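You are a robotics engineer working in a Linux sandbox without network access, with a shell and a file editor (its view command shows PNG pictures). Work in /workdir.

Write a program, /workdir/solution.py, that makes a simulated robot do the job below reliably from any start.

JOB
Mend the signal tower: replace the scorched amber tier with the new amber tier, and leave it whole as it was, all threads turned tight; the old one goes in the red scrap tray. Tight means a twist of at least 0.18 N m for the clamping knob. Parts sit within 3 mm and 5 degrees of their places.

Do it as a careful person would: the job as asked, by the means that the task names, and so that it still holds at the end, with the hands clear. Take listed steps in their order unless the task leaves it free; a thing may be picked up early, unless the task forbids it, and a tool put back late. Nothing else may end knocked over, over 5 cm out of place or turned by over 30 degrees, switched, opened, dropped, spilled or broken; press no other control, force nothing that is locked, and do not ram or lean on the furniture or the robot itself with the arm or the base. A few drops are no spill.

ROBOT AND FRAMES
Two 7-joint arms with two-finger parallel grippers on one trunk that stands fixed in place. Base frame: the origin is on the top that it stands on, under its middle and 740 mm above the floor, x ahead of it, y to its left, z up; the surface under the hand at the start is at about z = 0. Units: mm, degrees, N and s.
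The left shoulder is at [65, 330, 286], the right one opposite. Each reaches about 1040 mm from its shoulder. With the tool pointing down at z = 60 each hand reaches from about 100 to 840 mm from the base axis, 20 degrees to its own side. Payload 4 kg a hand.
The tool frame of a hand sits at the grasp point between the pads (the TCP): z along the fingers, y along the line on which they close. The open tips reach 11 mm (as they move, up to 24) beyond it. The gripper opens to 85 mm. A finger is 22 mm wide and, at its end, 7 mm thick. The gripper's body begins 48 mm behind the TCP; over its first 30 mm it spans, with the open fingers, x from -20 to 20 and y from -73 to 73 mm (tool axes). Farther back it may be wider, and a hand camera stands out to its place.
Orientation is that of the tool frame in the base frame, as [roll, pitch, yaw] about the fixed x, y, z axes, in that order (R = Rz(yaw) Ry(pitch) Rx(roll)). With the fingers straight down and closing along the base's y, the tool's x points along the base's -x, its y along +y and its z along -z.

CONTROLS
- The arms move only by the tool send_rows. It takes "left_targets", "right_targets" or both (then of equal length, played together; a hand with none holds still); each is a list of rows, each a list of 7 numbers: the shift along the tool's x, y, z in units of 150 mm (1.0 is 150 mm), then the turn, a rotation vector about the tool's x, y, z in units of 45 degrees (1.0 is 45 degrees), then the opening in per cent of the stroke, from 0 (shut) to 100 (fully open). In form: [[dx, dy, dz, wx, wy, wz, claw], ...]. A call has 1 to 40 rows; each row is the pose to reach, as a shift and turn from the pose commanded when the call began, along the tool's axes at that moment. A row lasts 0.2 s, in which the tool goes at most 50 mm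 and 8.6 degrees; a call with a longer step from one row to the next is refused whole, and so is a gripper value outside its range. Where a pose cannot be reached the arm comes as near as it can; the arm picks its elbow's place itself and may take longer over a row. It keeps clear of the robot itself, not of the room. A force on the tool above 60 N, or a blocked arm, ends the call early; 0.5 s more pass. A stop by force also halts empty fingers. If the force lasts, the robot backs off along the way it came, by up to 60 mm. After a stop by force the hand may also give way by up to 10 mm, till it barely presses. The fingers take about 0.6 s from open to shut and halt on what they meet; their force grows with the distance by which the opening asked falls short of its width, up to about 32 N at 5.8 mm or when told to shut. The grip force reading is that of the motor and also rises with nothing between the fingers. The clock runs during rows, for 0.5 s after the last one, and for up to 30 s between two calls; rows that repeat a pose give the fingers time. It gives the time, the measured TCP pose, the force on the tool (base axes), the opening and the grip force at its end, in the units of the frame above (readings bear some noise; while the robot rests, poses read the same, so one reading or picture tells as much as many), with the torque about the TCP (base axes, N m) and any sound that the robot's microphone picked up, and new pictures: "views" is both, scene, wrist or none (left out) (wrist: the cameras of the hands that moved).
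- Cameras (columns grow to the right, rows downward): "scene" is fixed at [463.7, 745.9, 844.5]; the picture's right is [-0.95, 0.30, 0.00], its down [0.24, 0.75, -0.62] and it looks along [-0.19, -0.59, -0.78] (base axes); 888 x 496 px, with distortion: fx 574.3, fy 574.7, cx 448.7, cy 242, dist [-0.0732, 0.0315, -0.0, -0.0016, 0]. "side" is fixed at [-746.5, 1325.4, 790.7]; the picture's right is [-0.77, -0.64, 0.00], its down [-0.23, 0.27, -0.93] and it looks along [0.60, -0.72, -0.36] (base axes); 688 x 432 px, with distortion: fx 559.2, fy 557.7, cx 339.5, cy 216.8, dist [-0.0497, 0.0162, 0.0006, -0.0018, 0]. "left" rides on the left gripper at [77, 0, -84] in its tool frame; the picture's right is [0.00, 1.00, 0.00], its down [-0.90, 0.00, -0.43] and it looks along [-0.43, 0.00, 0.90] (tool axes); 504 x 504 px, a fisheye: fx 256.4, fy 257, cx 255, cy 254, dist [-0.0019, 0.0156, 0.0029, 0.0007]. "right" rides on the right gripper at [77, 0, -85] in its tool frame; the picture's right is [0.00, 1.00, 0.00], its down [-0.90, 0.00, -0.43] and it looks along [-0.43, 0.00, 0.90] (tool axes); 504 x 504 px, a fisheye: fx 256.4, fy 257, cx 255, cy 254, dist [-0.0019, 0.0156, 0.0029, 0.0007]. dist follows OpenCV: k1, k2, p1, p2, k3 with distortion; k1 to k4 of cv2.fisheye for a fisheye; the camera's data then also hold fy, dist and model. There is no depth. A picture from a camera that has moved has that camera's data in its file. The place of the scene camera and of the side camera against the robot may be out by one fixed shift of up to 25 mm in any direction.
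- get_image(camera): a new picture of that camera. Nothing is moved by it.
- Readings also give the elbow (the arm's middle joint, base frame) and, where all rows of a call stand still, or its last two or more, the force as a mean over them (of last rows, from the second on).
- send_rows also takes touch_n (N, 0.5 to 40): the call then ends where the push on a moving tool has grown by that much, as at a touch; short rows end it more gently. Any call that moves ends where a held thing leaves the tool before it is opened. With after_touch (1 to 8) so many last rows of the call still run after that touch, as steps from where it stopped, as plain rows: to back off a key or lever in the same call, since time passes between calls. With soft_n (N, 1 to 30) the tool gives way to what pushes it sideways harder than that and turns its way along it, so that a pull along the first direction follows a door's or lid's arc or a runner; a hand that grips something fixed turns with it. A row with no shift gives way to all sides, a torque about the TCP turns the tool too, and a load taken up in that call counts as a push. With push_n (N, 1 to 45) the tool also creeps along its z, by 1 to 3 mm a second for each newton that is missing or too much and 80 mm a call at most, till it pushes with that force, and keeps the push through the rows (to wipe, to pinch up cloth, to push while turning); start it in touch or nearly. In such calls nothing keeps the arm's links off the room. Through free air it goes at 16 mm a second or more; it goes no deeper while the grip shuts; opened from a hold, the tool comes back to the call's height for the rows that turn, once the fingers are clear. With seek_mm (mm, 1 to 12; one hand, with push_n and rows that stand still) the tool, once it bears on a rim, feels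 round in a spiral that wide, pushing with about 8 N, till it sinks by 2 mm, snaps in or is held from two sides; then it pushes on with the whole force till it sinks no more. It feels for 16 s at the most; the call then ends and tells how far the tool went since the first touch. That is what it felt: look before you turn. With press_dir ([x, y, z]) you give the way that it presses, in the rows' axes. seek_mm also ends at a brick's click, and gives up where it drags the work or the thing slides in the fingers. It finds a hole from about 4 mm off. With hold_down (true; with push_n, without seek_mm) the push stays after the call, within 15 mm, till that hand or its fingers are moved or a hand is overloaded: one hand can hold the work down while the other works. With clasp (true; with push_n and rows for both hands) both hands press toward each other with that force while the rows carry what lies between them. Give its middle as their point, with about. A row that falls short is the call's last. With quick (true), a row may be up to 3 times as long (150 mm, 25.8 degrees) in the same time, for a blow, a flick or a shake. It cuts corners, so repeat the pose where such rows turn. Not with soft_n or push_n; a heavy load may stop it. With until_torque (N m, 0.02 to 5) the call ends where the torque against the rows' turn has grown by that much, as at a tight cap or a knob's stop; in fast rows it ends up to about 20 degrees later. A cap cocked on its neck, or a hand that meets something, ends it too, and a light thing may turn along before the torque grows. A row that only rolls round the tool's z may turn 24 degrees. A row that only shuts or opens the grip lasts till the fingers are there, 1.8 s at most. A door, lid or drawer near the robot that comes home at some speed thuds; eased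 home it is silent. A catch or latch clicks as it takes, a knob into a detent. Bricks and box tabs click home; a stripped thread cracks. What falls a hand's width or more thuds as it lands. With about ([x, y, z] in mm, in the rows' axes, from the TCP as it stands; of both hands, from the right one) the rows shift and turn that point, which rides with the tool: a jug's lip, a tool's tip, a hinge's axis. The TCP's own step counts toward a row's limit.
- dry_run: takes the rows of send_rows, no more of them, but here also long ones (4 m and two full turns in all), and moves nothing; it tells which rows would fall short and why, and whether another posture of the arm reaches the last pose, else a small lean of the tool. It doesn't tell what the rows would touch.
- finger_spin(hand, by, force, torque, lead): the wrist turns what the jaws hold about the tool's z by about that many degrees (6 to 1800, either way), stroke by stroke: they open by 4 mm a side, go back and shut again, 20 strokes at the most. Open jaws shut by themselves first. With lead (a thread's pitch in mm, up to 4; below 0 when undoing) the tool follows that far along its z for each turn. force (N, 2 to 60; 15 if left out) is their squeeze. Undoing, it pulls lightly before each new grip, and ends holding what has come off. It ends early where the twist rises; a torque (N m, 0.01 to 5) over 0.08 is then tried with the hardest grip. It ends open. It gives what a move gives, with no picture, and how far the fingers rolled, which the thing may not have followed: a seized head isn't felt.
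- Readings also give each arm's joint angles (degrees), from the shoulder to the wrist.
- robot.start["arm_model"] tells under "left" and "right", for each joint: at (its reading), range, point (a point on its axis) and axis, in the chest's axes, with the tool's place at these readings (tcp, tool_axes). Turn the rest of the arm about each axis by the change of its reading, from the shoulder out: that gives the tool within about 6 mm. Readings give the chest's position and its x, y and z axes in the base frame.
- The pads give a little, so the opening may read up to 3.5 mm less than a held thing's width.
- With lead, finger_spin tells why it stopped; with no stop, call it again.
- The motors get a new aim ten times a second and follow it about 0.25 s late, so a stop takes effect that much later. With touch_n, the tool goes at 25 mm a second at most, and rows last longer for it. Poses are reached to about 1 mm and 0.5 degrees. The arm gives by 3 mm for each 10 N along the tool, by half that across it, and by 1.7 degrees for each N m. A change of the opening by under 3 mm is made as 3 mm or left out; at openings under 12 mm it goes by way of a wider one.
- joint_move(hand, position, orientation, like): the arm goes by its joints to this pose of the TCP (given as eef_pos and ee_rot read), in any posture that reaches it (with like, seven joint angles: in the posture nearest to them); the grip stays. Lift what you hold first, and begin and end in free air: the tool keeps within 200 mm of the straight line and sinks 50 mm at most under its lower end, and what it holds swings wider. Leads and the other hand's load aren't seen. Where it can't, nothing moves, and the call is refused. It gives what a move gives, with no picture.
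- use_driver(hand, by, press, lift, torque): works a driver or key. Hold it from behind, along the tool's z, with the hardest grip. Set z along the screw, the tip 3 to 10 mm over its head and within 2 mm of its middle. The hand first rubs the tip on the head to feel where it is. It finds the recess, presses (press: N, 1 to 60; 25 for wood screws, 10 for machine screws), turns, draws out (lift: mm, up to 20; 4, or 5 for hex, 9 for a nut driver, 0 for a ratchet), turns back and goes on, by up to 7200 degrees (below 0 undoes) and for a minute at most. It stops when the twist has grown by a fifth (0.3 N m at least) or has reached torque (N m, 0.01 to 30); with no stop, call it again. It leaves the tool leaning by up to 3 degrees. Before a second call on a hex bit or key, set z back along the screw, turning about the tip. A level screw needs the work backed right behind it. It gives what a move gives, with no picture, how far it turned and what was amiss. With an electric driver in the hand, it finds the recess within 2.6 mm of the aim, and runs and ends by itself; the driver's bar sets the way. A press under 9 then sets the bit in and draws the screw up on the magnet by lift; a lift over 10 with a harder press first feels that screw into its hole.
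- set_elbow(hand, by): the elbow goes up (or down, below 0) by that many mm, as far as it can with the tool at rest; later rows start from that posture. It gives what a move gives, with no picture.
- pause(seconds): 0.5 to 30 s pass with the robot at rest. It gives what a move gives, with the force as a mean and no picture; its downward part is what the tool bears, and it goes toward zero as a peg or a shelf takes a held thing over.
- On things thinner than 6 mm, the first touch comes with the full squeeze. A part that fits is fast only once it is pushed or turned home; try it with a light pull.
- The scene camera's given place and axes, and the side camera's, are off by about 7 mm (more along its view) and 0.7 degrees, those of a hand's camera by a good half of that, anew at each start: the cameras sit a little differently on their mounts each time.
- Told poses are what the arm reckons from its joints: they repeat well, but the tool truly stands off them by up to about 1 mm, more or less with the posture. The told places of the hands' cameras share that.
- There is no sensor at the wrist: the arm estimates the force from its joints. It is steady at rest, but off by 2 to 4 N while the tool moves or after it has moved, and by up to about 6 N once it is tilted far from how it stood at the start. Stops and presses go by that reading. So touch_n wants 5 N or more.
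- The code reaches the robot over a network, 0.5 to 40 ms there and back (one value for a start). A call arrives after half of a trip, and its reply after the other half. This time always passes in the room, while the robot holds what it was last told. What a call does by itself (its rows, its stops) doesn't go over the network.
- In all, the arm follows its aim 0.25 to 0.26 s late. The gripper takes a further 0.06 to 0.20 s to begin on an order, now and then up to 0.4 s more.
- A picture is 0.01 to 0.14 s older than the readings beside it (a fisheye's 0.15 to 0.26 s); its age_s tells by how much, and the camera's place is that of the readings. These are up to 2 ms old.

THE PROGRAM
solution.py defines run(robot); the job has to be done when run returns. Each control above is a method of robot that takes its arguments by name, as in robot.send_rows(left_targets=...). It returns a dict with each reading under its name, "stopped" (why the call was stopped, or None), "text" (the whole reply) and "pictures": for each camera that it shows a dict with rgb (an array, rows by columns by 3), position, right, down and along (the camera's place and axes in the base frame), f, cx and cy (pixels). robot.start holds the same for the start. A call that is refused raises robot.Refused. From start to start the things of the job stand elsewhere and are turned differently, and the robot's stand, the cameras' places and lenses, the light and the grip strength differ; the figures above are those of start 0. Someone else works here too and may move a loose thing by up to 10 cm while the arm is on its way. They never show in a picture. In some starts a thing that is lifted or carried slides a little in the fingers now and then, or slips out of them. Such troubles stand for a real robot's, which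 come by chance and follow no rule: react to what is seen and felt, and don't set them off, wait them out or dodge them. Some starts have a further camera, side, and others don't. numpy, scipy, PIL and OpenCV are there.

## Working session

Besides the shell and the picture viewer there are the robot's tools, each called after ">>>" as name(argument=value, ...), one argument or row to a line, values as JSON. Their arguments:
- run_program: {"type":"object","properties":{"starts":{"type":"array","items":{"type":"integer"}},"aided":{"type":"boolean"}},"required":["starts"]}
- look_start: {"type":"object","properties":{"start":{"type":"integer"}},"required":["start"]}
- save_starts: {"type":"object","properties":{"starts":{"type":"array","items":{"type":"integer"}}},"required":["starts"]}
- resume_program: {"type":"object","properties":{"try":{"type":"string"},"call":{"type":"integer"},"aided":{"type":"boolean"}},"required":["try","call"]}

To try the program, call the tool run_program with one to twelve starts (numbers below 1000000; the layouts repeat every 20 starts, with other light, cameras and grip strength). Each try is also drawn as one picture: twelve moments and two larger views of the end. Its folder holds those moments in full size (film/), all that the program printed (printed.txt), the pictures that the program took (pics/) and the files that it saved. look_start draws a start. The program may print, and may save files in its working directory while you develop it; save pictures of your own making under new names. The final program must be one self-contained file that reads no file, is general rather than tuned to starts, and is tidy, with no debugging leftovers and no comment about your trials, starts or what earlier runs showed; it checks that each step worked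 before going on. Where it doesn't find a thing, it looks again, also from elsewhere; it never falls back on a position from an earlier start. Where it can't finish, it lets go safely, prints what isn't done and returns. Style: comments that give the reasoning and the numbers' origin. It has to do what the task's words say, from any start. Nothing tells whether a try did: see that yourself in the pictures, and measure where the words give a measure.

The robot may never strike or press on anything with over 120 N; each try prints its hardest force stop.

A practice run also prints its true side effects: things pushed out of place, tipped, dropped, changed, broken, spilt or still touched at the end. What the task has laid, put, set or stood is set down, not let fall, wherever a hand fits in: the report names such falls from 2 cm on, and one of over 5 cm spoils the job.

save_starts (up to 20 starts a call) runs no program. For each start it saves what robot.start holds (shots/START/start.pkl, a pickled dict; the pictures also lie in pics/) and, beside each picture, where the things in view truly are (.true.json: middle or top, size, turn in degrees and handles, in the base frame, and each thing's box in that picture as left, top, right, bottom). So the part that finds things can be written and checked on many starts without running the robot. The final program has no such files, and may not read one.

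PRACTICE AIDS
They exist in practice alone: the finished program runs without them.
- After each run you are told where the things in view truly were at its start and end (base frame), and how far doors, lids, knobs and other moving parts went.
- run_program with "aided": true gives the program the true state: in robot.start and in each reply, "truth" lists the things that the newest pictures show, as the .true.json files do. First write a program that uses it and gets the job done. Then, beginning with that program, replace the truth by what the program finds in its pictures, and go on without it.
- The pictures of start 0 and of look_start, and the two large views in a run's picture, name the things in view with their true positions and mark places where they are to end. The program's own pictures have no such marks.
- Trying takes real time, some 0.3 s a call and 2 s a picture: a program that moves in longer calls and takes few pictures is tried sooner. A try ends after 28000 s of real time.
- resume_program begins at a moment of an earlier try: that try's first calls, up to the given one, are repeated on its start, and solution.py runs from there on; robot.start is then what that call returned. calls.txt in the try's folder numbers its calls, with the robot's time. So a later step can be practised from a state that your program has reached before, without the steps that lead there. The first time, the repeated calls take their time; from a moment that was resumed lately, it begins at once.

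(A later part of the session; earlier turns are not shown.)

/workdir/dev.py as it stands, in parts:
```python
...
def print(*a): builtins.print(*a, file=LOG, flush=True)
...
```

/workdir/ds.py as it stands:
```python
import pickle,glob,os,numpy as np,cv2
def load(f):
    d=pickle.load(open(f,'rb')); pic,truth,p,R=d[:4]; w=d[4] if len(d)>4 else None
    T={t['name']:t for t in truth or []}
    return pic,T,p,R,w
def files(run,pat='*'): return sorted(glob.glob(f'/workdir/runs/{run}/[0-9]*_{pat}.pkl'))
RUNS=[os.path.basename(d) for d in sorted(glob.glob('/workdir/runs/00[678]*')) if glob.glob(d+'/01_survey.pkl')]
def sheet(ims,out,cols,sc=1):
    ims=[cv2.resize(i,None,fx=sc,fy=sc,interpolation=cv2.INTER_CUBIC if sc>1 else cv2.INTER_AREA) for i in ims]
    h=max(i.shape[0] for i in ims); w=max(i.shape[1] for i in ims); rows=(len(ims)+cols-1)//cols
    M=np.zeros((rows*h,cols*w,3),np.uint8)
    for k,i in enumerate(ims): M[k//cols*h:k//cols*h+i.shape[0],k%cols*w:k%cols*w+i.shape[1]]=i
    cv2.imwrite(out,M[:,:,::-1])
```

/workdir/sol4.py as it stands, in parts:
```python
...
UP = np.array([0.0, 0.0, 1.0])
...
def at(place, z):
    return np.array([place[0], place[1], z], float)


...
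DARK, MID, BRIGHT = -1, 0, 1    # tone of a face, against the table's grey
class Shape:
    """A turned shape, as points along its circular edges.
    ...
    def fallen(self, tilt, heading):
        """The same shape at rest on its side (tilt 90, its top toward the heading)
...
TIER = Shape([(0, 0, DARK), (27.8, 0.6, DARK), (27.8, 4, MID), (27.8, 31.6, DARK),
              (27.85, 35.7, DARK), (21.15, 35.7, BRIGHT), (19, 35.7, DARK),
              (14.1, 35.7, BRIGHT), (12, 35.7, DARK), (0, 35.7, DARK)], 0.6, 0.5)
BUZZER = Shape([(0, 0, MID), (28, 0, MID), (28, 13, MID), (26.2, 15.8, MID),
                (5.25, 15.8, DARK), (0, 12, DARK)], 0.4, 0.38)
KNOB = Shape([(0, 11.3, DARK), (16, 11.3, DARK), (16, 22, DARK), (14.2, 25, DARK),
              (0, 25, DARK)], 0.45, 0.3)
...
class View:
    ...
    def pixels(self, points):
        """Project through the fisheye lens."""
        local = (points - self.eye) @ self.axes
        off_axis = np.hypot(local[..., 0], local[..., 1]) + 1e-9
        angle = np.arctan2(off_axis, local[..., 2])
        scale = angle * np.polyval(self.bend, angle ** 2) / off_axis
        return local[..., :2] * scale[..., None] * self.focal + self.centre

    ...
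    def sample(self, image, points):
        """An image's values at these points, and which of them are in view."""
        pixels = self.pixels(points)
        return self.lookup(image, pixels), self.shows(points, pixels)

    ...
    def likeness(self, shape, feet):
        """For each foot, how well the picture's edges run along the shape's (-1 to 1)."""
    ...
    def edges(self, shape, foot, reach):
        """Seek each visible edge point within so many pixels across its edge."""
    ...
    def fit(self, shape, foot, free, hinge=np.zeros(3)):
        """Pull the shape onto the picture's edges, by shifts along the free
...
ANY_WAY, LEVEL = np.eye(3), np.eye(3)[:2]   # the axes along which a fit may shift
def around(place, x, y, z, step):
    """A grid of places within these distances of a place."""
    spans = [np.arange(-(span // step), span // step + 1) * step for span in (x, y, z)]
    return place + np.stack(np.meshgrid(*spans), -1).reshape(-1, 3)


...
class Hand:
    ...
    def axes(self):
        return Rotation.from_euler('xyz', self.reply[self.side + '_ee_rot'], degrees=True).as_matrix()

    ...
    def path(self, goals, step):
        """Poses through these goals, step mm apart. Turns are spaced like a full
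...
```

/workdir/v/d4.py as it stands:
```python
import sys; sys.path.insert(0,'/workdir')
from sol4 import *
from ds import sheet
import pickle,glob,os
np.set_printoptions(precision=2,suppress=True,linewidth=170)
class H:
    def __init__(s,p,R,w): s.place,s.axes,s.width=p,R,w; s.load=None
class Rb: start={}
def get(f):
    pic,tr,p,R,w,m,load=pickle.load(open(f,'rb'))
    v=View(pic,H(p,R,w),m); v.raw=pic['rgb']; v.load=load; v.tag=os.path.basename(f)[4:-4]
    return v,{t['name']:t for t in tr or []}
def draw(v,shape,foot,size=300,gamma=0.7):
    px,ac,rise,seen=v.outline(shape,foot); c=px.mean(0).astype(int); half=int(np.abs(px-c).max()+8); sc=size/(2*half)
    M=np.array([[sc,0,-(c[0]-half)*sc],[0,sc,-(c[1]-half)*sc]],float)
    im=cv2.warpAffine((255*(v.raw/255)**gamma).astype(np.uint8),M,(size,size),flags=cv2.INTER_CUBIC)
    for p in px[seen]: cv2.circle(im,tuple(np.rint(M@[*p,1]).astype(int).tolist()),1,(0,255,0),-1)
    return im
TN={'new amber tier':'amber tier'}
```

```bash
cd /workdir/v; cat > g3.py <<'E'
from d4 import *
import time, sys
from multiprocessing import Pool
WK=Shape([(0,3,DARK),(3,0,DARK),(8.7,0,DARK),(8.7,11.3,DARK),(16,11.3,DARK),(16,22,DARK),(14.2,25,DARK),(0,25,DARK)],0.45,0.3)
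WB=Shape([(0,4,DARK),(5.25,0,MID),(28,0,MID),(28,13,MID),(26.2,15.8,MID),(5.25,15.8,DARK),(0,12,DARK)],0.4,0.38)
P={'new amber tier':(TIER,TIER,(90,)),'clamping knob':(KNOB,WK,(56,90,180)),'buzzer':(BUZZER,WB,(90,180))}
def one(f):
    v,T=get(f); nm=v.load['name']; t=T.get(TN.get(nm,nm))
    if not t: return None
    up,wh,tilts=P[nm]; c=at(t['centre'],0); out={}
    feet=around(c,12,12,0,3)
    for tilt in (0,)+tilts:
        shapes=[up] if tilt==0 else [wh.fallen(tilt,h) for h in (range(0,360,15) if tilt<180 else [0])]
        S=np.array([v.likeness(s,feet) for s in shapes]); i,j=np.unravel_index(S.argmax(),S.shape)
        foot,dh,sup=v.fit(shapes[i],feet[j],LEVEL,UP*(0<tilt<180))
        sh=shapes[i] if tilt in(0,180) else wh.fallen(tilt,shapes[i].heading+dh)
        out[tilt]=(S.max(),v.likeness(sh,foot[None])[0],sup,foot,sh.heading)
    return f,nm,t,v.tag,np.linalg.norm(c-v.eye),out,v.load['axis']
if __name__=='__main__':
    with Pool(os.cpu_count()) as p: R=[r for r in p.map(one,sorted(glob.glob('/workdir/runs/036*/0*.pkl'))) if r]
    pickle.dump(R,open('g3.pkl','wb'))
    for nm in P:
        for tt in (0,90,180):
            for tags in (('far','over'),('near','reach')):
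                rs=[r for r in R if r[1]==nm and r[2]['tilt']==tt and r[3] in tags]
                if not rs: continue
                s=f'{nm[:9]:9s} true {tt:3d} {tags[0]:4s} n={len(rs):2d} '
                for k in rs[0][5]:
                    a=np.array([r[5][k][:3] for r in rs]); q=np.percentile(a,[10,50,90],axis=0)
                    s+=f'| {k}: L {q[0,0]:.2f} {q[1,0]:.2f} {q[2,0]:.2f} S {q[0,2]:.2f} {q[1,2]:.2f} {q[2,2]:.2f} '
                win=[max(r[5],key=lambda k:r[5][k][1]+r[5][k][2]) for r in rs]
                print(s,{k:win.count(k) for k in set(win)})
E
nproc; time python3 g3.py
```

```text
2
new amber true   0 far  n= 6 | 0: L 0.79 0.85 0.90 S 0.64 0.78 0.90 | 90: L 0.41 0.44 0.49 S 0.18 0.23 0.44  {0: 6}
new amber true   0 near n=24 | 0: L 0.81 0.89 0.93 S 0.75 0.85 0.93 | 90: L 0.32 0.41 0.54 S 0.12 0.19 0.26  {0: 24}
new amber true  90 far  n=24 | 0: L 0.37 0.43 0.47 S 0.14 0.18 0.26 | 90: L 0.63 0.68 0.88 S 0.75 0.81 0.92  {90: 24}
new amber true  90 near n=46 | 0: L 0.30 0.35 0.43 S 0.09 0.12 0.16 | 90: L 0.64 0.80 0.94 S 0.65 0.79 0.90  {90: 46}
new amber true 180 far  n= 4 | 0: L 0.83 0.88 0.90 S 0.78 0.82 0.92 | 90: L 0.40 0.42 0.44 S 0.20 0.22 0.27  {0: 4}
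new amber true 180 near n= 8 | 0: L 0.84 0.91 0.94 S 0.76 0.78 0.85 | 90: L 0.31 0.40 0.48 S 0.14 0.19 0.26  {0: 8}
clamping  true   0 far  n= 6 | 0: L 0.82 0.92 0.93 S 0.50 0.65 0.69 | 56: L 0.65 0.71 0.87 S 0.39 0.51 0.58 | 90: L 0.30 0.32 0.62 S 0.17 0.23 0.39 | 180: L 0.50 0.52 0.57 S 0.38 0.40 0.50  {0: 5, 56: 1}
clamping  true   0 near n=18 | 0: L 0.57 0.70 0.83 S 0.48 0.59 0.74 | 56: L 0.56 0.60 0.70 S 0.25 0.32 0.37 | 90: L 0.36 0.45 0.50 S 0.19 0.27 0.35 | 180: L 0.28 0.42 0.47 S 0.13 0.20 0.27  {0: 18}
clamping  true  90 far  n=14 | 0: L 0.62 0.70 0.76 S 0.37 0.40 0.47 | 56: L 0.53 0.60 0.80 S 0.33 0.40 0.58 | 90: L 0.35 0.46 0.53 S 0.34 0.42 0.53 | 180: L 0.41 0.42 0.51 S 0.26 0.36 0.40  {0: 8, 56: 6}
clamping  true  90 near n=32 | 0: L 0.37 0.54 0.64 S 0.25 0.31 0.42 | 56: L 0.50 0.59 0.70 S 0.24 0.32 0.39 | 90: L 0.36 0.53 0.71 S 0.30 0.49 0.58 | 180: L 0.33 0.37 0.44 S 0.14 0.21 0.28  {0: 10, 90: 21, 56: 1}
clamping  true 180 far  n= 6 | 0: L 0.41 0.87 0.92 S 0.32 0.66 0.70 | 56: L 0.35 0.74 0.76 S 0.15 0.43 0.54 | 90: L 0.17 0.34 0.45 S 0.09 0.23 0.38 | 180: L 0.31 0.73 0.79 S 0.32 0.66 0.71  {0: 6}
clamping  true 180 near n=10 | 0: L 0.28 0.68 0.81 S 0.15 0.42 0.46 | 56: L 0.48 0.62 0.67 S 0.31 0.35 0.39 | 90: L 0.34 0.38 0.47 S 0.21 0.27 0.34 | 180: L 0.62 0.68 0.71 S 0.49 0.60 0.63  {180: 10}
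buzzer    true   0 far  n= 4 | 0: L 0.74 0.81 0.87 S 0.63 0.68 0.70 | 90: L 0.25 0.27 0.35 S 0.12 0.18 0.26 | 180: L 0.73 0.79 0.86 S 0.39 0.43 0.59  {0: 4}
buzzer    true   0 near n=17 | 0: L 0.57 0.67 0.78 S 0.59 0.67 0.83 | 90: L 0.22 0.28 0.35 S 0.16 0.20 0.27 | 180: L 0.50 0.60 0.75 S 0.32 0.55 0.61  {0: 17}
buzzer    true  90 far  n=20 | 0: L 0.26 0.31 0.41 S 0.21 0.29 0.34 | 90: L 0.34 0.42 0.58 S 0.31 0.42 0.53 | 180: L 0.28 0.32 0.43 S 0.24 0.28 0.39  {0: 1, 90: 19}
buzzer    true  90 near n=38 | 0: L 0.16 0.29 0.37 S 0.11 0.20 0.26 | 90: L 0.34 0.52 0.72 S 0.26 0.44 0.61 | 180: L 0.17 0.30 0.44 S 0.11 0.20 0.32  {90: 38}
buzzer    true 180 far  n= 6 | 0: L 0.76 0.86 0.89 S 0.58 0.59 0.65 | 90: L 0.24 0.28 0.35 S 0.19 0.30 0.33 | 180: L 0.74 0.87 0.88 S 0.72 0.74 0.78  {180: 6}
buzzer    true 180 near n=12 | 0: L 0.52 0.68 0.78 S 0.29 0.47 0.60 | 90: L 0.21 0.25 0.28 S 0.12 0.20 0.28 | 180: L 0.60 0.73 0.82 S 0.48 0.65 0.82  {180: 12}
real	0m32.932s
user	0m47.968s
sys	0m1.652s
```

```bash
cd /workdir/v; cat > g4.py <<'E'
from d4 import *
from g3 import P,WK
R=pickle.load(open('g3.pkl','rb'))
ims=[]
rs=[r for r in R if r[1]=='clamping knob' and r[2]['tilt']==90]
for r in rs[::3][:16]:
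    v,T=get(r[0]); o=r[5]
    for k in (90,0):
        sh=KNOB if k==0 else WK.fallen(k,o[k][4])
        im=draw(v,sh,o[k][3],220); cv2.putText(im,f'{r[3]} {k} L{o[k][1]:.2f} S{o[k][2]:.2f}',(3,14),0,0.45,(255,255,0),1); ims.append(im)
sheet(ims,'g4.png',8)
E
python3 g4.py
```

```text
(no output)
```

View /workdir/v/g4.png

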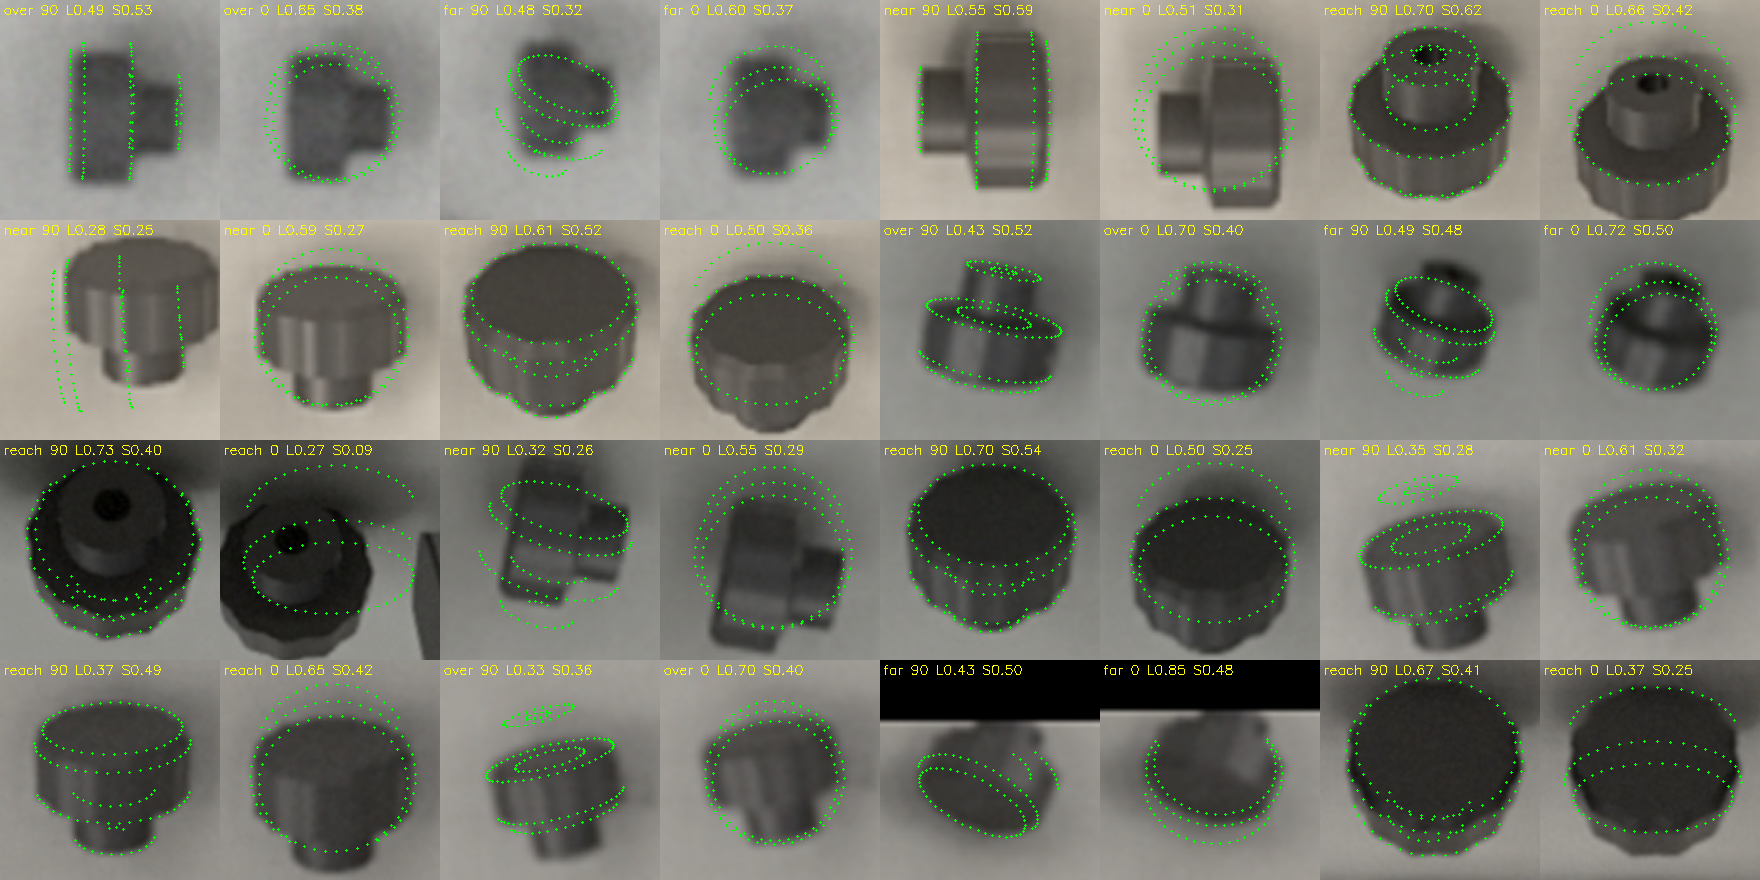

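```bash
cd /workdir/v; cat > g5.py <<'E'
from d4 import *
from g3 import P,WK
from multiprocessing import Pool
SH=[WK.fallen(0,0)]+[WK.fallen(t,h) for t in (56,90) for h in range(0,360,15)]+[WK.fallen(180,0)]
def one(f):
    d=pickle.load(open(f,'rb'))
    if d[6]['name']!='clamping knob': return
    v,T=get(f); t=T.get('clamping knob')
    if not t: return
    c=at(t['centre'],0); feet=around(c,12,12,0,1.5)
    tone=v.rgb[...,2]/v.grey[2]
    L=[];C=[];C2=[]
    for s in SH:
        L.append(v.likeness(s if s.tilt else KNOB,feet))
        pts=feet[:,None]+s.points
        a,seen=v.sample(tone,pts); a=np.clip(a,0,1)
        C.append((a*seen).sum(1)/np.maximum(seen.sum(1),1))
        pts=feet[:,None]+s.middle+0.93*(s.points-s.middle)
        a,seen=v.sample(tone,pts); a=np.clip(a,0.4,1)
        C2.append((a*seen).sum(1)/np.maximum(seen.sum(1),1))
    return f,t,v.tag,v.load['axis'],feet,np.array(L),np.array(C),np.array(C2)
if __name__=='__main__':
    if not os.path.exists('g5.pkl'):
        with Pool(2) as p: R=[r for r in p.map(one,sorted(glob.glob('/workdir/runs/036*/0*.pkl'))) if r]
        pickle.dump(R,open('g5.pkl','wb'))
    R=pickle.load(open('g5.pkl','rb'))
    for which in (6,7):
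      for k in (0,1,2,3,5,8,100):
        s=f'{which} k={k:3d} '
        for tt in (0,90,180):
            for tags in (('far',),('over',),('near','reach')):
                rs=[r for r in R if r[1]['tilt']==tt and r[2] in tags]; ok=0
                for r in rs:
                    S=r[5]-k*r[which]; sh=SH[S.max(1).argmax()]
                    ok+= sh.tilt==tt and (tt!=90 or (abs((sh.heading-r[1]['yaw']-90+90)%180-90)<20 and sh.axes[:,2]@r[3]>0))
                s+=f' {tt}{tags[0][0]}:{ok}/{len(rs)}'
        print(s)
E
time python3 g5.py
```

```text
6 k=  0  0f:2/3 0o:3/3 0n:11/18 90f:0/7 90o:0/7 90n:3/32 180f:0/3 180o:0/3 180n:2/10
6 k=  1  0f:2/3 0o:3/3 0n:13/18 90f:0/7 90o:0/7 90n:4/32 180f:0/3 180o:0/3 180n:5/10
6 k=  2  0f:2/3 0o:3/3 0n:15/18 90f:0/7 90o:0/7 90n:4/32 180f:0/3 180o:0/3 180n:6/10
6 k=  3  0f:2/3 0o:3/3 0n:15/18 90f:0/7 90o:0/7 90n:4/32 180f:0/3 180o:1/3 180n:6/10
6 k=  5  0f:2/3 0o:3/3 0n:17/18 90f:0/7 90o:0/7 90n:3/32 180f:0/3 180o:1/3 180n:7/10
6 k=  8  0f:2/3 0o:3/3 0n:15/18 90f:0/7 90o:0/7 90n:2/32 180f:1/3 180o:2/3 180n:8/10
6 k=100  0f:0/3 0o:0/3 0n:4/18 90f:0/7 90o:0/7 90n:0/32 180f:2/3 180o:1/3 180n:5/10
7 k=  0  0f:2/3 0o:3/3 0n:11/18 90f:0/7 90o:0/7 90n:3/32 180f:0/3 180o:0/3 180n:2/10
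7 k=  1  0f:2/3 0o:3/3 0n:12/18 90f:0/7 90o:0/7 90n:3/32 180f:0/3 180o:0/3 180n:3/10
7 k=  2  0f:2/3 0o:3/3 0n:12/18 90f:0/7 90o:0/7 90n:3/32 180f:0/3 180o:0/3 180n:4/10
7 k=  3  0f:2/3 0o:3/3 0n:15/18 90f:0/7 90o:0/7 90n:3/32 180f:0/3 180o:0/3 180n:4/10
7 k=  5  0f:2/3 0o:3/3 0n:15/18 90f:0/7 90o:0/7 90n:4/32 180f:0/3 180o:0/3 180n:6/10
7 k=  8  0f:2/3 0o:3/3 0n:16/18 90f:0/7 90o:0/7 90n:4/32 180f:0/3 180o:0/3 180n:7/10
7 k=100  0f:1/3 0o:1/3 0n:15/18 90f:0/7 90o:0/7 90n:1/32 180f:2/3 180o:2/3 180n:8/10
real	1m6.903s
user	1m54.626s
sys	0m0.579s
```

```bash
cd /workdir/v; cat > g6.py <<'E'
from d4 import *
from g3 import P,WK
from multiprocessing import Pool
import time
SH=[WK.fallen(0,0)]+[WK.fallen(t,h) for t in (56,90) for h in range(0,360,15)]+[WK.fallen(180,0)]
rad=np.linalg.norm(WK.points[:,:2],axis=1); hz=WK.points[:,2]
BANDS=[rad<9,rad>9]
def sil(v,s,foot,tone):
    c=v.pixels(foot+12*UP); half=int(256*27/np.linalg.norm(foot+12*UP-v.eye))+2; play=half//2
    px=v.pixels(foot+s.points); off=np.rint(c).astype(int)-half
    m=np.zeros((2*half+1,)*2,np.uint8)
    for b in BANDS: cv2.fillConvexPoly(m,cv2.convexHull(np.rint(16*(px[b]-off)).astype(np.int32)),255,cv2.LINE_AA,4)
    m=cv2.GaussianBlur(m.astype(np.float32),(0,0),1.0)
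    win=cv2.getRectSubPix(tone,(2*(half+play)+1,)*2,tuple((off+half).astype(float)))
    r=cv2.matchTemplate(win,-m,cv2.TM_CCOEFF_NORMED); j,i=np.unravel_index(r.argmax(),r.shape)
    mid=foot+12*UP; J=np.c_[v.pixels(mid+[1,0,0])-c,v.pixels(mid+[0,1,0])-c]
    return r.max(),foot+[*np.linalg.solve(J,[i-play,j-play]),0]
def one(f):
    d=pickle.load(open(f,'rb'))
    if d[6]['name']!='clamping knob': return
    v,T=get(f); t=T.get('clamping knob')
    if not t: return
    c=at(t['centre'],0)+[2,-2,0]
    tone=np.log(v.rgb[...,2]+20)
    out=[]
    for s in SH:
        n,foot=sil(v,s,c,tone); n,foot=sil(v,s,foot,tone)
        e=s if s.tilt else KNOB
        seen,found,across,w=v.edges(e,foot,2); err=((v.pixels(foot+e.points[seen])-found)*across).sum(-1)
        out.append((n,v.likeness(e,foot[None])[0],(w*(abs(err)<0.8)).sum()/max(len(w),20),*foot))
    return f,t,v.tag,v.load['axis'],np.array(out)
if __name__=='__main__':
    with Pool(2) as p: R=[r for r in p.map(one,sorted(glob.glob('/workdir/runs/036*/0*.pkl'))) if r]
    pickle.dump(R,open('g6.pkl','wb'))
    for k in (0,0.03,0.06,0.1,0.2,0.4):
        s=f'k={k:.2f} '
        for tt in (0,90,180):
            for tags in (('far',),('over',),('near',),('reach',)):
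                rs=[r for r in R if r[1]['tilt']==tt and r[2] in tags]; ok=0
                for r in rs:
                    S=r[4][:,0]+k*(r[4][:,1]+r[4][:,2])/2; sh=SH[S.argmax()]
                    good=sh.tilt==tt and (tt!=90 or (abs((sh.heading-r[1]['yaw']-90+90)%180-90)<20))
                    ok+=good
                    if k==0.1 and not good: print('   ',r[0][-30:],tt,r[1]['yaw']+90,r[3],'->',sh.tilt,sh.heading,r[4][S.argmax()],[round(max(S[i] for i in range(len(SH)) if SH[i].tilt==q),3) for q in (0,56,90,180)])
                s+=f' {tt}{tags[0][0]}:{ok}/{len(rs)}'
        print(s)
E
time python3 g6.py
```

```text
k=0.00  0f:2/3 0o:0/3 0n:5/6 0r:1/12 90f:5/7 90o:7/7 90n:12/14 90r:8/18 180f:2/3 180o:2/3 180n:4/6 180r:3/4
k=0.03  0f:3/3 0o:3/3 0n:6/6 0r:3/12 90f:6/7 90o:7/7 90n:12/14 90r:7/18 180f:2/3 180o:2/3 180n:3/6 180r:4/4
k=0.06  0f:3/3 0o:3/3 0n:6/6 0r:4/12 90f:5/7 90o:7/7 90n:10/14 90r:9/18 180f:2/3 180o:1/3 180n:2/6 180r:4/4
    uns/036_start50018/021_far.pkl 0 55.0 [-0.02 -0.    1.  ] -> 56 120 [  0.94   0.91   0.47 476.34 142.17   0.  ] [np.float64(1.006), np.float64(1.009), np.float64(0.991), np.float64(0.981)]
    s/036_start50000/025_reach.pkl 0 97.0 [0. 0. 1.] -> 56 285 [  0.92   0.61   0.25 416.62  94.23   0.  ] [np.float64(0.957), np.float64(0.959), np.float64(0.949), np.float64(0.924)]
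    s/036_start50000/026_reach.pkl 0 97.0 [0. 0. 1.] -> 56 300 [  0.79   0.47   0.16 418.14  85.33   0.  ] [np.float64(0.808), np.float64(0.818), np.float64(0.811), np.float64(0.786)]
    s/036_start50003/026_reach.pkl 0 111.0 [0. 0. 1.] -> 56 90 [  0.79   0.51   0.2  489.62 355.04   0.  ] [np.float64(0.808), np.float64(0.824), np.float64(0.811), np.float64(0.791)]
    s/036_start50012/003_reach.pkl 0 -87.0 [0. 0. 1.] -> 180 0 [  0.7    0.25   0.06 417.22 245.65   0.  ] [np.float64(0.682), np.float64(0.685), np.float64(0.711), np.float64(0.712)]
    s/036_start50018/003_reach.pkl 0 -86.0 [0. 0. 1.] -> 180 0 [  0.71   0.35   0.12 394.17 232.43   0.  ] [np.float64(0.681), np.float64(0.69), np.float64(0.717), np.float64(0.736)]
    s/036_start50019/026_reach.pkl 0 120.0 [0. 0. 1.] -> 90 45 [  0.61   0.18   0.16 299.94  60.44   0.  ] [np.float64(0.617), np.float64(0.626), np.float64(0.631), np.float64(0.595)]
    uns/036_start50012/020_far.pkl 90 260.0 [0.17 0.98 0.  ] -> 0 0 [  0.89   0.68   0.36 443.11 278.76   0.  ] [np.float64(0.947), np.float64(0.939), np.float64(0.936), np.float64(0.941)]
    uns/036_start50018/007_far.pkl 90 -79.0 [-0.19  0.98  0.  ] -> 56 105 [  0.94   0.84   0.41 471.99 140.77   0.  ] [np.float64(0.986), np.float64(1.002), np.float64(0.998), np.float64(0.983)]
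    ns/036_start50012/004_over.pkl 90 260.0 [-0.17 -0.99  0.01] -> 0 0 [  0.87   0.71   0.33 446.8  270.44   0.  ] [np.float64(0.924), np.float64(0.921), np.float64(0.921), np.float64(0.9)]
    ns/036_start50012/017_over.pkl 90 260.0 [ 0.17  0.98 -0.  ] -> 56 345 [  0.91   0.36   0.32 445.14 276.1    0.  ] [np.float64(0.941), np.float64(0.941), np.float64(0.941), np.float64(0.927)]
    ns/036_start50000/029_near.pkl 90 180.0 [-1.  0.  0.] -> 0 0 [  0.88   0.66   0.2  443.07  95.32   0.  ] [np.float64(0.922), np.float64(0.906), np.float64(0.91), np.float64(0.905)]
    ns/036_start50003/028_near.pkl 90 90.0 [-0. -1.  0.] -> 0 0 [  0.92   0.65   0.39 483.38 360.01   0.  ] [np.float64(0.969), np.float64(0.957), np.float64(0.962), np.float64(0.952)]
    ns/036_start50012/005_near.pkl 90 260.0 [-0.17 -0.98  0.  ] -> 0 0 [  0.87   0.64   0.24 446.34 269.76   0.  ] [np.float64(0.919), np.float64(0.907), np.float64(0.901), np.float64(0.892)]
    ns/036_start50012/018_near.pkl 90 260.0 [0.17 0.98 0.  ] -> 0 0 [  0.89   0.57   0.18 443.92 277.12   0.  ] [np.float64(0.928), np.float64(0.922), np.float64(0.906), np.float64(0.912)]
    s/036_start50003/031_reach.pkl 90 90.0 [-0. -1.  0.] -> 56 90 [  0.93   0.69   0.24 483.73 360.     0.  ] [np.float64(0.962), np.float64(0.981), np.float64(0.98), np.float64(0.941)]
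    s/036_start50003/033_reach.pkl 90 90.0 [-0. -1.  0.] -> 56 75 [  0.84   0.62   0.23 482.14 366.72   0.  ] [np.float64(0.858), np.float64(0.878), np.float64(0.874), np.float64(0.846)]
    s/036_start50012/008_reach.pkl 90 260.0 [-0.17 -0.98  0.  ] -> 56 90 [  0.89   0.64   0.23 446.86 269.1    0.  ] [np.float64(0.921), np.float64(0.938), np.float64(0.933), np.float64(0.914)]
    s/036_start50012/009_reach.pkl 90 260.0 [-0.17 -0.98  0.  ] -> 56 90 [  0.89   0.63   0.23 446.89 269.06   0.  ] [np.float64(0.923), np.float64(0.937), np.float64(0.932), np.float64(0.913)]
    s/036_start50012/010_reach.pkl 90 260.0 [-0.17 -0.98  0.  ] -> 56 30 [  0.78   0.46   0.15 447.59 277.16   0.  ] [np.float64(0.768), np.float64(0.809), np.float64(0.808), np.float64(0.801)]
    s/036_start50012/021_reach.pkl 90 260.0 [0.17 0.98 0.  ] -> 56 75 [  0.91   0.52   0.15 444.05 278.15   0.  ] [np.float64(0.936), np.float64(0.946), np.float64(0.945), np.float64(0.927)]
    s/036_start50012/022_reach.pkl 90 260.0 [0.17 0.98 0.  ] -> 56 90 [  0.91   0.52   0.23 444.06 278.47   0.  ] [np.float64(0.935), np.float64(0.946), np.float64(0.943), np.float64(0.927)]
    s/036_start50012/023_reach.pkl 90 260.0 [0.17 0.98 0.  ] -> 56 30 [  0.8    0.38   0.16 445.77 287.64   0.  ] [np.float64(0.79), np.float64(0.828), np.float64(0.819), np.float64(0.807)]
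    s/036_start50018/017_reach.pkl 90 -80.0 [-0.17  0.98  0.  ] -> 56 45 [  0.83   0.35   0.17 469.24 156.89   0.  ] [np.float64(0.841), np.float64(0.858), np.float64(0.845), np.float64(0.845)]
    uns/036_start50003/037_far.pkl 180 45.0 [-0.   -0.01 -1.  ] -> 0 0 [  0.94   0.86   0.47 490.01 337.92   0.  ] [np.float64(1.008), np.float64(0.997), np.float64(0.977), np.float64(1.004)]
    uns/036_start50012/014_far.pkl 180 216.0 [-0. -0. -1.] -> 0 0 [  0.93   0.93   0.55 445.21 266.08   0.  ] [np.float64(1.009), np.float64(0.984), np.float64(0.945), np.float64(1.006)]
    uns/036_start50018/027_far.pkl 180 -14.0 [-0.48  0.88 -0.01] -> 90 195 [  0.26   0.     0.   533.84  21.57   0.  ] [np.float64(0.111), np.float64(0.221), np.float64(0.258), np.float64(0.152)]
    ns/036_start50012/011_over.pkl 180 216.0 [-0. -0. -1.] -> 0 0 [  0.93   0.87   0.33 448.95 268.16   0.  ] [np.float64(0.99), np.float64(0.971), np.float64(0.939), np.float64(0.982)]
    ns/036_start50018/024_over.pkl 180 -14.0 [-0.48  0.88 -0.01] -> 0 0 [  0.83   0.77   0.62 523.39  60.26   0.  ] [np.float64(0.901), np.float64(0.892), np.float64(0.87), np.float64(0.89)]
    ns/036_start50003/036_near.pkl 180 45.0 [-0.   -0.01 -1.  ] -> 0 0 [  0.87   0.75   0.28 498.43 341.97   0.  ] [np.float64(0.923), np.float64(0.904), np.float64(0.878), np.float64(0.917)]
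    ns/036_start50012/013_near.pkl 180 216.0 [-0. -0. -1.] -> 0 0 [  0.88   0.78   0.27 452.5  264.49   0.  ] [np.float64(0.936), np.float64(0.915), np.float64(0.894), np.float64(0.921)]
    ns/036_start50018/025_near.pkl 180 -14.0 [-0.48  0.88 -0.01] -> 0 0 [  0.8    0.59   0.21 527.13  59.18   0.  ] [np.float64(0.836), np.float64(0.833), np.float64(0.816), np.float64(0.82)]
    ns/036_start50018/026_near.pkl 180 -14.0 [-0.48  0.88 -0.01] -> 0 0 [  0.79   0.69   0.23 532.27  55.62   0.  ] [np.float64(0.838), np.float64(0.824), np.float64(0.804), np.float64(0.815)]
k=0.10  0f:2/3 0o:3/3 0n:6/6 0r:6/12 90f:5/7 90o:5/7 90n:10/14 90r:9/18 180f:0/3 180o:1/3 180n:2/6 180r:4/4
k=0.20  0f:2/3 0o:3/3 0n:6/6 0r:3/12 90f:4/7 90o:3/7 90n:8/14 90r:9/18 180f:0/3 180o:1/3 180n:1/6 180r:4/4
k=0.40  0f:2/3 0o:3/3 0n:6/6 0r:2/12 90f:2/7 90o:1/7 90n:7/14 90r:7/18 180f:0/3 180o:1/3 180n:0/6 180r:4/4
real	0m10.282s
user	0m14.720s
sys	0m0.632s
```

```bash
cd /workdir/v; cat > g7.py <<'E'
from d4 import *
from g3 import P,WK
from multiprocessing import Pool
import time,sys
SH=[WK.fallen(0,0)]+[WK.fallen(t,h) for t in (56,90) for h in range(0,360,10)]+[WK.fallen(180,0)]
rad=np.linalg.norm(WK.points[:,:2],axis=1); hz=WK.points[:,2]
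BANDS=[rad<9,rad>9]
def grad(a): return np.dstack([cv2.Sobel(a,-1,dx,1-dx,scale=1/8) for dx in (1,0)])
def sil(v,s,foot,G):
    c=v.pixels(foot+12*UP); half=int(256*27/np.linalg.norm(foot+12*UP-v.eye))+2; play=half//2
    px=v.pixels(foot+s.points); off=np.rint(c).astype(int)-half
    m=np.zeros((4*(2*half+1),)*2,np.uint8)
    for b in BANDS: cv2.fillConvexPoly(m,cv2.convexHull(np.rint(4*(px[b]-off)+1.5).astype(np.int32)),1)
    m=cv2.resize(m.astype(np.float32),(2*half+1,)*2,interpolation=cv2.INTER_AREA)
    g=-grad(cv2.GaussianBlur(m,(0,0),0.6)); g/=np.linalg.norm(g,axis=-1).sum()
    win=np.dstack([cv2.getRectSubPix(G[...,k].copy(),(2*(half+play)+1,)*2,tuple((off+half).astype(float))) for k in (0,1)])
    r=cv2.matchTemplate(win,g,cv2.TM_CCORR); j,i=np.unravel_index(r.argmax(),r.shape)
    mid=foot+12*UP; J=np.c_[v.pixels(mid+[1,0,0])-c,v.pixels(mid+[0,1,0])-c]
    return r.max(),foot+[*np.linalg.solve(J,[i-play,j-play]),0]
SAT=float(sys.argv[1])
def one(f):
    d=pickle.load(open(f,'rb'))
    if d[6]['name']!='clamping knob' or '50018/02' in f and int(f.split('/')[-1][:3])>22: return
    v,T=get(f); t=T.get('clamping knob')
    if not t: return
    c=at(t['centre'],0)+[2,-2,0]
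    G=grad(cv2.GaussianBlur(np.log(v.raw.astype(np.float32).mean(-1)+20),(0,0),1.0)); G=G/np.sqrt((G**2).sum(-1,keepdims=True)+SAT**2)
    out=[]
    for s in SH:
        n,foot=sil(v,s,c,G); n,foot=sil(v,s,foot,G)
        e=s if s.tilt else KNOB
        seen,found,across,w=v.edges(e,foot,2); err=((v.pixels(foot+e.points[seen])-found)*across).sum(-1)
        out.append((n,v.likeness(e,foot[None])[0],(w*(abs(err)<0.8)).sum()/max(len(w),20),*foot))
    return f,t,v.tag,v.load['axis'],np.array(out)
if __name__=='__main__':
    with Pool(2) as p: R=[r for r in p.map(one,sorted(glob.glob('/workdir/runs/036*/0*.pkl'))) if r]
    pickle.dump(R,open('g7.pkl','wb'))
    for k in (0,0.1,0.2,0.4,0.8):
        s=f'k={k:.2f} '
        for tt in (0,90,180):
            for tags in (('far',),('over',),('near',),('reach',)):
                rs=[r for r in R if r[1]['tilt']==tt and r[2] in tags]; ok=0
                for r in rs:
                    S=r[4][:,0]+k*r[4][:,2]; sh=SH[S.argmax()]
                    good=sh.tilt==tt and (tt!=90 or (abs((sh.heading-r[1]['yaw']-90+90)%180-90)<20))
                    ok+=good
                    if k==0.2 and r[2]=='near' and len(sys.argv)>2: print('   ',good,r[0][-24:],tt,r[1]['yaw']+90,'->',sh.tilt,sh.heading,r[4][S.argmax()],np.array([max(S[i] for i in range(len(SH)) if SH[i].tilt==q) for q in (0,56,90,180)]))
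                s+=f' {tt}{tags[0][0]}:{ok}/{len(rs)}'
        print(s)
E
python3 g7.py 0.05; python3 g7.py 0.12 v;  python3 g7.py 0.3
```

```text
k=0.00  0f:0/3 0o:1/3 0n:6/6 0r:11/11 90f:6/7 90o:7/7 90n:14/14 90r:17/18 180f:2/2 180o:2/2 180n:4/4 180r:4/4
k=0.10  0f:3/3 0o:3/3 0n:6/6 0r:11/11 90f:6/7 90o:7/7 90n:14/14 90r:17/18 180f:1/2 180o:2/2 180n:4/4 180r:4/4
k=0.20  0f:3/3 0o:3/3 0n:6/6 0r:11/11 90f:6/7 90o:7/7 90n:14/14 90r:17/18 180f:1/2 180o:2/2 180n:4/4 180r:4/4
k=0.40  0f:3/3 0o:3/3 0n:6/6 0r:11/11 90f:6/7 90o:7/7 90n:14/14 90r:17/18 180f:1/2 180o:2/2 180n:4/4 180r:4/4
k=0.80  0f:3/3 0o:3/3 0n:6/6 0r:11/11 90f:6/7 90o:7/7 90n:14/14 90r:18/18 180f:0/2 180o:0/2 180n:4/4 180r:4/4
k=0.00  0f:1/3 0o:1/3 0n:6/6 0r:11/11 90f:6/7 90o:7/7 90n:14/14 90r:18/18 180f:2/2 180o:2/2 180n:4/4 180r:4/4
k=0.10  0f:3/3 0o:3/3 0n:6/6 0r:11/11 90f:6/7 90o:7/7 90n:14/14 90r:18/18 180f:2/2 180o:2/2 180n:4/4 180r:4/4
    True _start50003/048_near.pkl 0 135.0 -> 0 0 [  0.73   0.76   0.54 490.39 357.87   0.  ] [0.84 0.79 0.65 0.7 ]
    True _start50003/049_near.pkl 0 135.0 -> 0 0 [  0.7    0.85   0.74 490.29 357.8    0.  ] [0.85 0.75 0.56 0.64]
    True _start50012/025_near.pkl 0 -88.0 -> 0 0 [  0.74   0.79   0.63 447.35 266.88   0.  ] [0.87 0.81 0.68 0.75]
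    True _start50012/026_near.pkl 0 -88.0 -> 0 0 [  0.7    0.85   0.72 446.34 267.6    0.  ] [0.84 0.76 0.6  0.66]
    True _start50018/019_near.pkl 0 55.0 -> 0 0 [  0.75   0.82   0.63 476.58 138.72   0.  ] [0.87 0.82 0.68 0.78]
    True _start50018/020_near.pkl 0 55.0 -> 0 0 [  0.71   0.86   0.74 476.44 138.59   0.  ] [0.86 0.77 0.6  0.7 ]
    True _start50000/028_near.pkl 90 180.0 -> 90 180 [  0.73   0.63   0.53 438.08  93.74   0.  ] [0.51 0.56 0.84 0.53]
    True _start50000/029_near.pkl 90 180.0 -> 90 180 [  0.75   0.5    0.48 438.61  94.42   0.  ] [0.73 0.74 0.85 0.75]
    True _start50003/028_near.pkl 90 90.0 -> 90 270 [  0.76   0.45   0.54 482.57 357.4    0.  ] [0.74 0.73 0.87 0.71]
    True _start50003/029_near.pkl 90 90.0 -> 90 270 [  0.71   0.55   0.61 483.27 356.79   0.  ] [0.51 0.54 0.83 0.53]
    True _start50003/041_near.pkl 90 90.0 -> 90 90 [  0.77   0.29   0.48 490.4  365.25   0.  ] [0.62 0.69 0.86 0.64]
    True _start50003/042_near.pkl 90 90.0 -> 90 90 [  0.71   0.5    0.58 490.31 364.81   0.  ] [0.5  0.53 0.82 0.5 ]
    True _start50012/005_near.pkl 90 260.0 -> 90 260 [  0.75   0.45   0.49 444.74 266.19   0.  ] [0.73 0.74 0.85 0.73]
    True _start50012/006_near.pkl 90 260.0 -> 90 260 [  0.69   0.55   0.51 444.51 265.53   0.  ] [0.48 0.53 0.79 0.53]
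    True _start50012/018_near.pkl 90 260.0 -> 90 80 [  0.75   0.35   0.46 443.11 276.22   0.  ] [0.63 0.69 0.84 0.64]
    True _start50012/019_near.pkl 90 260.0 -> 90 80 [  0.7    0.35   0.47 442.17 276.5    0.  ] [0.53 0.55 0.8  0.52]
    True _start50018/005_near.pkl 90 -79.0 -> 90 100 [  0.77   0.32   0.51 472.55 139.01   0.  ] [0.62 0.68 0.87 0.61]
    True _start50018/006_near.pkl 90 -79.0 -> 90 100 [  0.71   0.52   0.58 472.43 138.57   0.  ] [0.51 0.55 0.83 0.54]
    True _start50018/012_near.pkl 90 -80.0 -> 90 100 [  0.76   0.31   0.47 469.78 149.06   0.  ] [0.61 0.68 0.86 0.61]
    True _start50018/013_near.pkl 90 -80.0 -> 90 100 [  0.72   0.49   0.57 469.6  148.6    0.  ] [0.53 0.55 0.84 0.55]
    True _start50003/035_near.pkl 180 45.0 -> 180 0 [  0.74   0.75   0.65 493.39 342.88   0.  ] [0.76 0.77 0.62 0.87]
    True _start50003/036_near.pkl 180 45.0 -> 180 0 [  0.69   0.66   0.64 493.29 342.82   0.  ] [0.73 0.73 0.57 0.82]
    True _start50012/012_near.pkl 180 216.0 -> 180 0 [  0.72   0.73   0.57 447.33 264.65   0.  ] [0.71 0.74 0.6  0.84]
    True _start50012/013_near.pkl 180 216.0 -> 180 0 [  0.68   0.69   0.56 447.21 264.44   0.  ] [0.69 0.71 0.58 0.79]
k=0.20  0f:3/3 0o:3/3 0n:6/6 0r:11/11 90f:6/7 90o:7/7 90n:14/14 90r:18/18 180f:1/2 180o:2/2 180n:4/4 180r:4/4
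k=0.40  0f:3/3 0o:3/3 0n:6/6 0r:11/11 90f:6/7 90o:7/7 90n:14/14 90r:18/18 180f:1/2 180o:2/2 180n:4/4 180r:4/4
k=0.80  0f:3/3 0o:3/3 0n:6/6 0r:11/11 90f:5/7 90o:7/7 90n:14/14 90r:18/18 180f:1/2 180o:2/2 180n:4/4 180r:4/4
k=0.00  0f:0/3 0o:1/3 0n:6/6 0r:11/11 90f:6/7 90o:7/7 90n:14/14 90r:18/18 180f:2/2 180o:2/2 180n:4/4 180r:4/4
k=0.10  0f:3/3 0o:3/3 0n:6/6 0r:11/11 90f:6/7 90o:7/7 90n:14/14 90r:18/18 180f:2/2 180o:2/2 180n:4/4 180r:4/4
k=0.20  0f:3/3 0o:3/3 0n:6/6 0r:11/11 90f:6/7 90o:7/7 90n:14/14 90r:18/18 180f:1/2 180o:2/2 180n:4/4 180r:4/4
k=0.40  0f:3/3 0o:3/3 0n:6/6 0r:11/11 90f:5/7 90o:7/7 90n:14/14 90r:18/18 180f:1/2 180o:2/2 180n:4/4 180r:4/4
k=0.80  0f:3/3 0o:3/3 0n:6/6 0r:11/11 90f:5/7 90o:7/7 90n:14/14 90r:18/18 180f:1/2 180o:1/2 180n:4/4 180r:4/4
```

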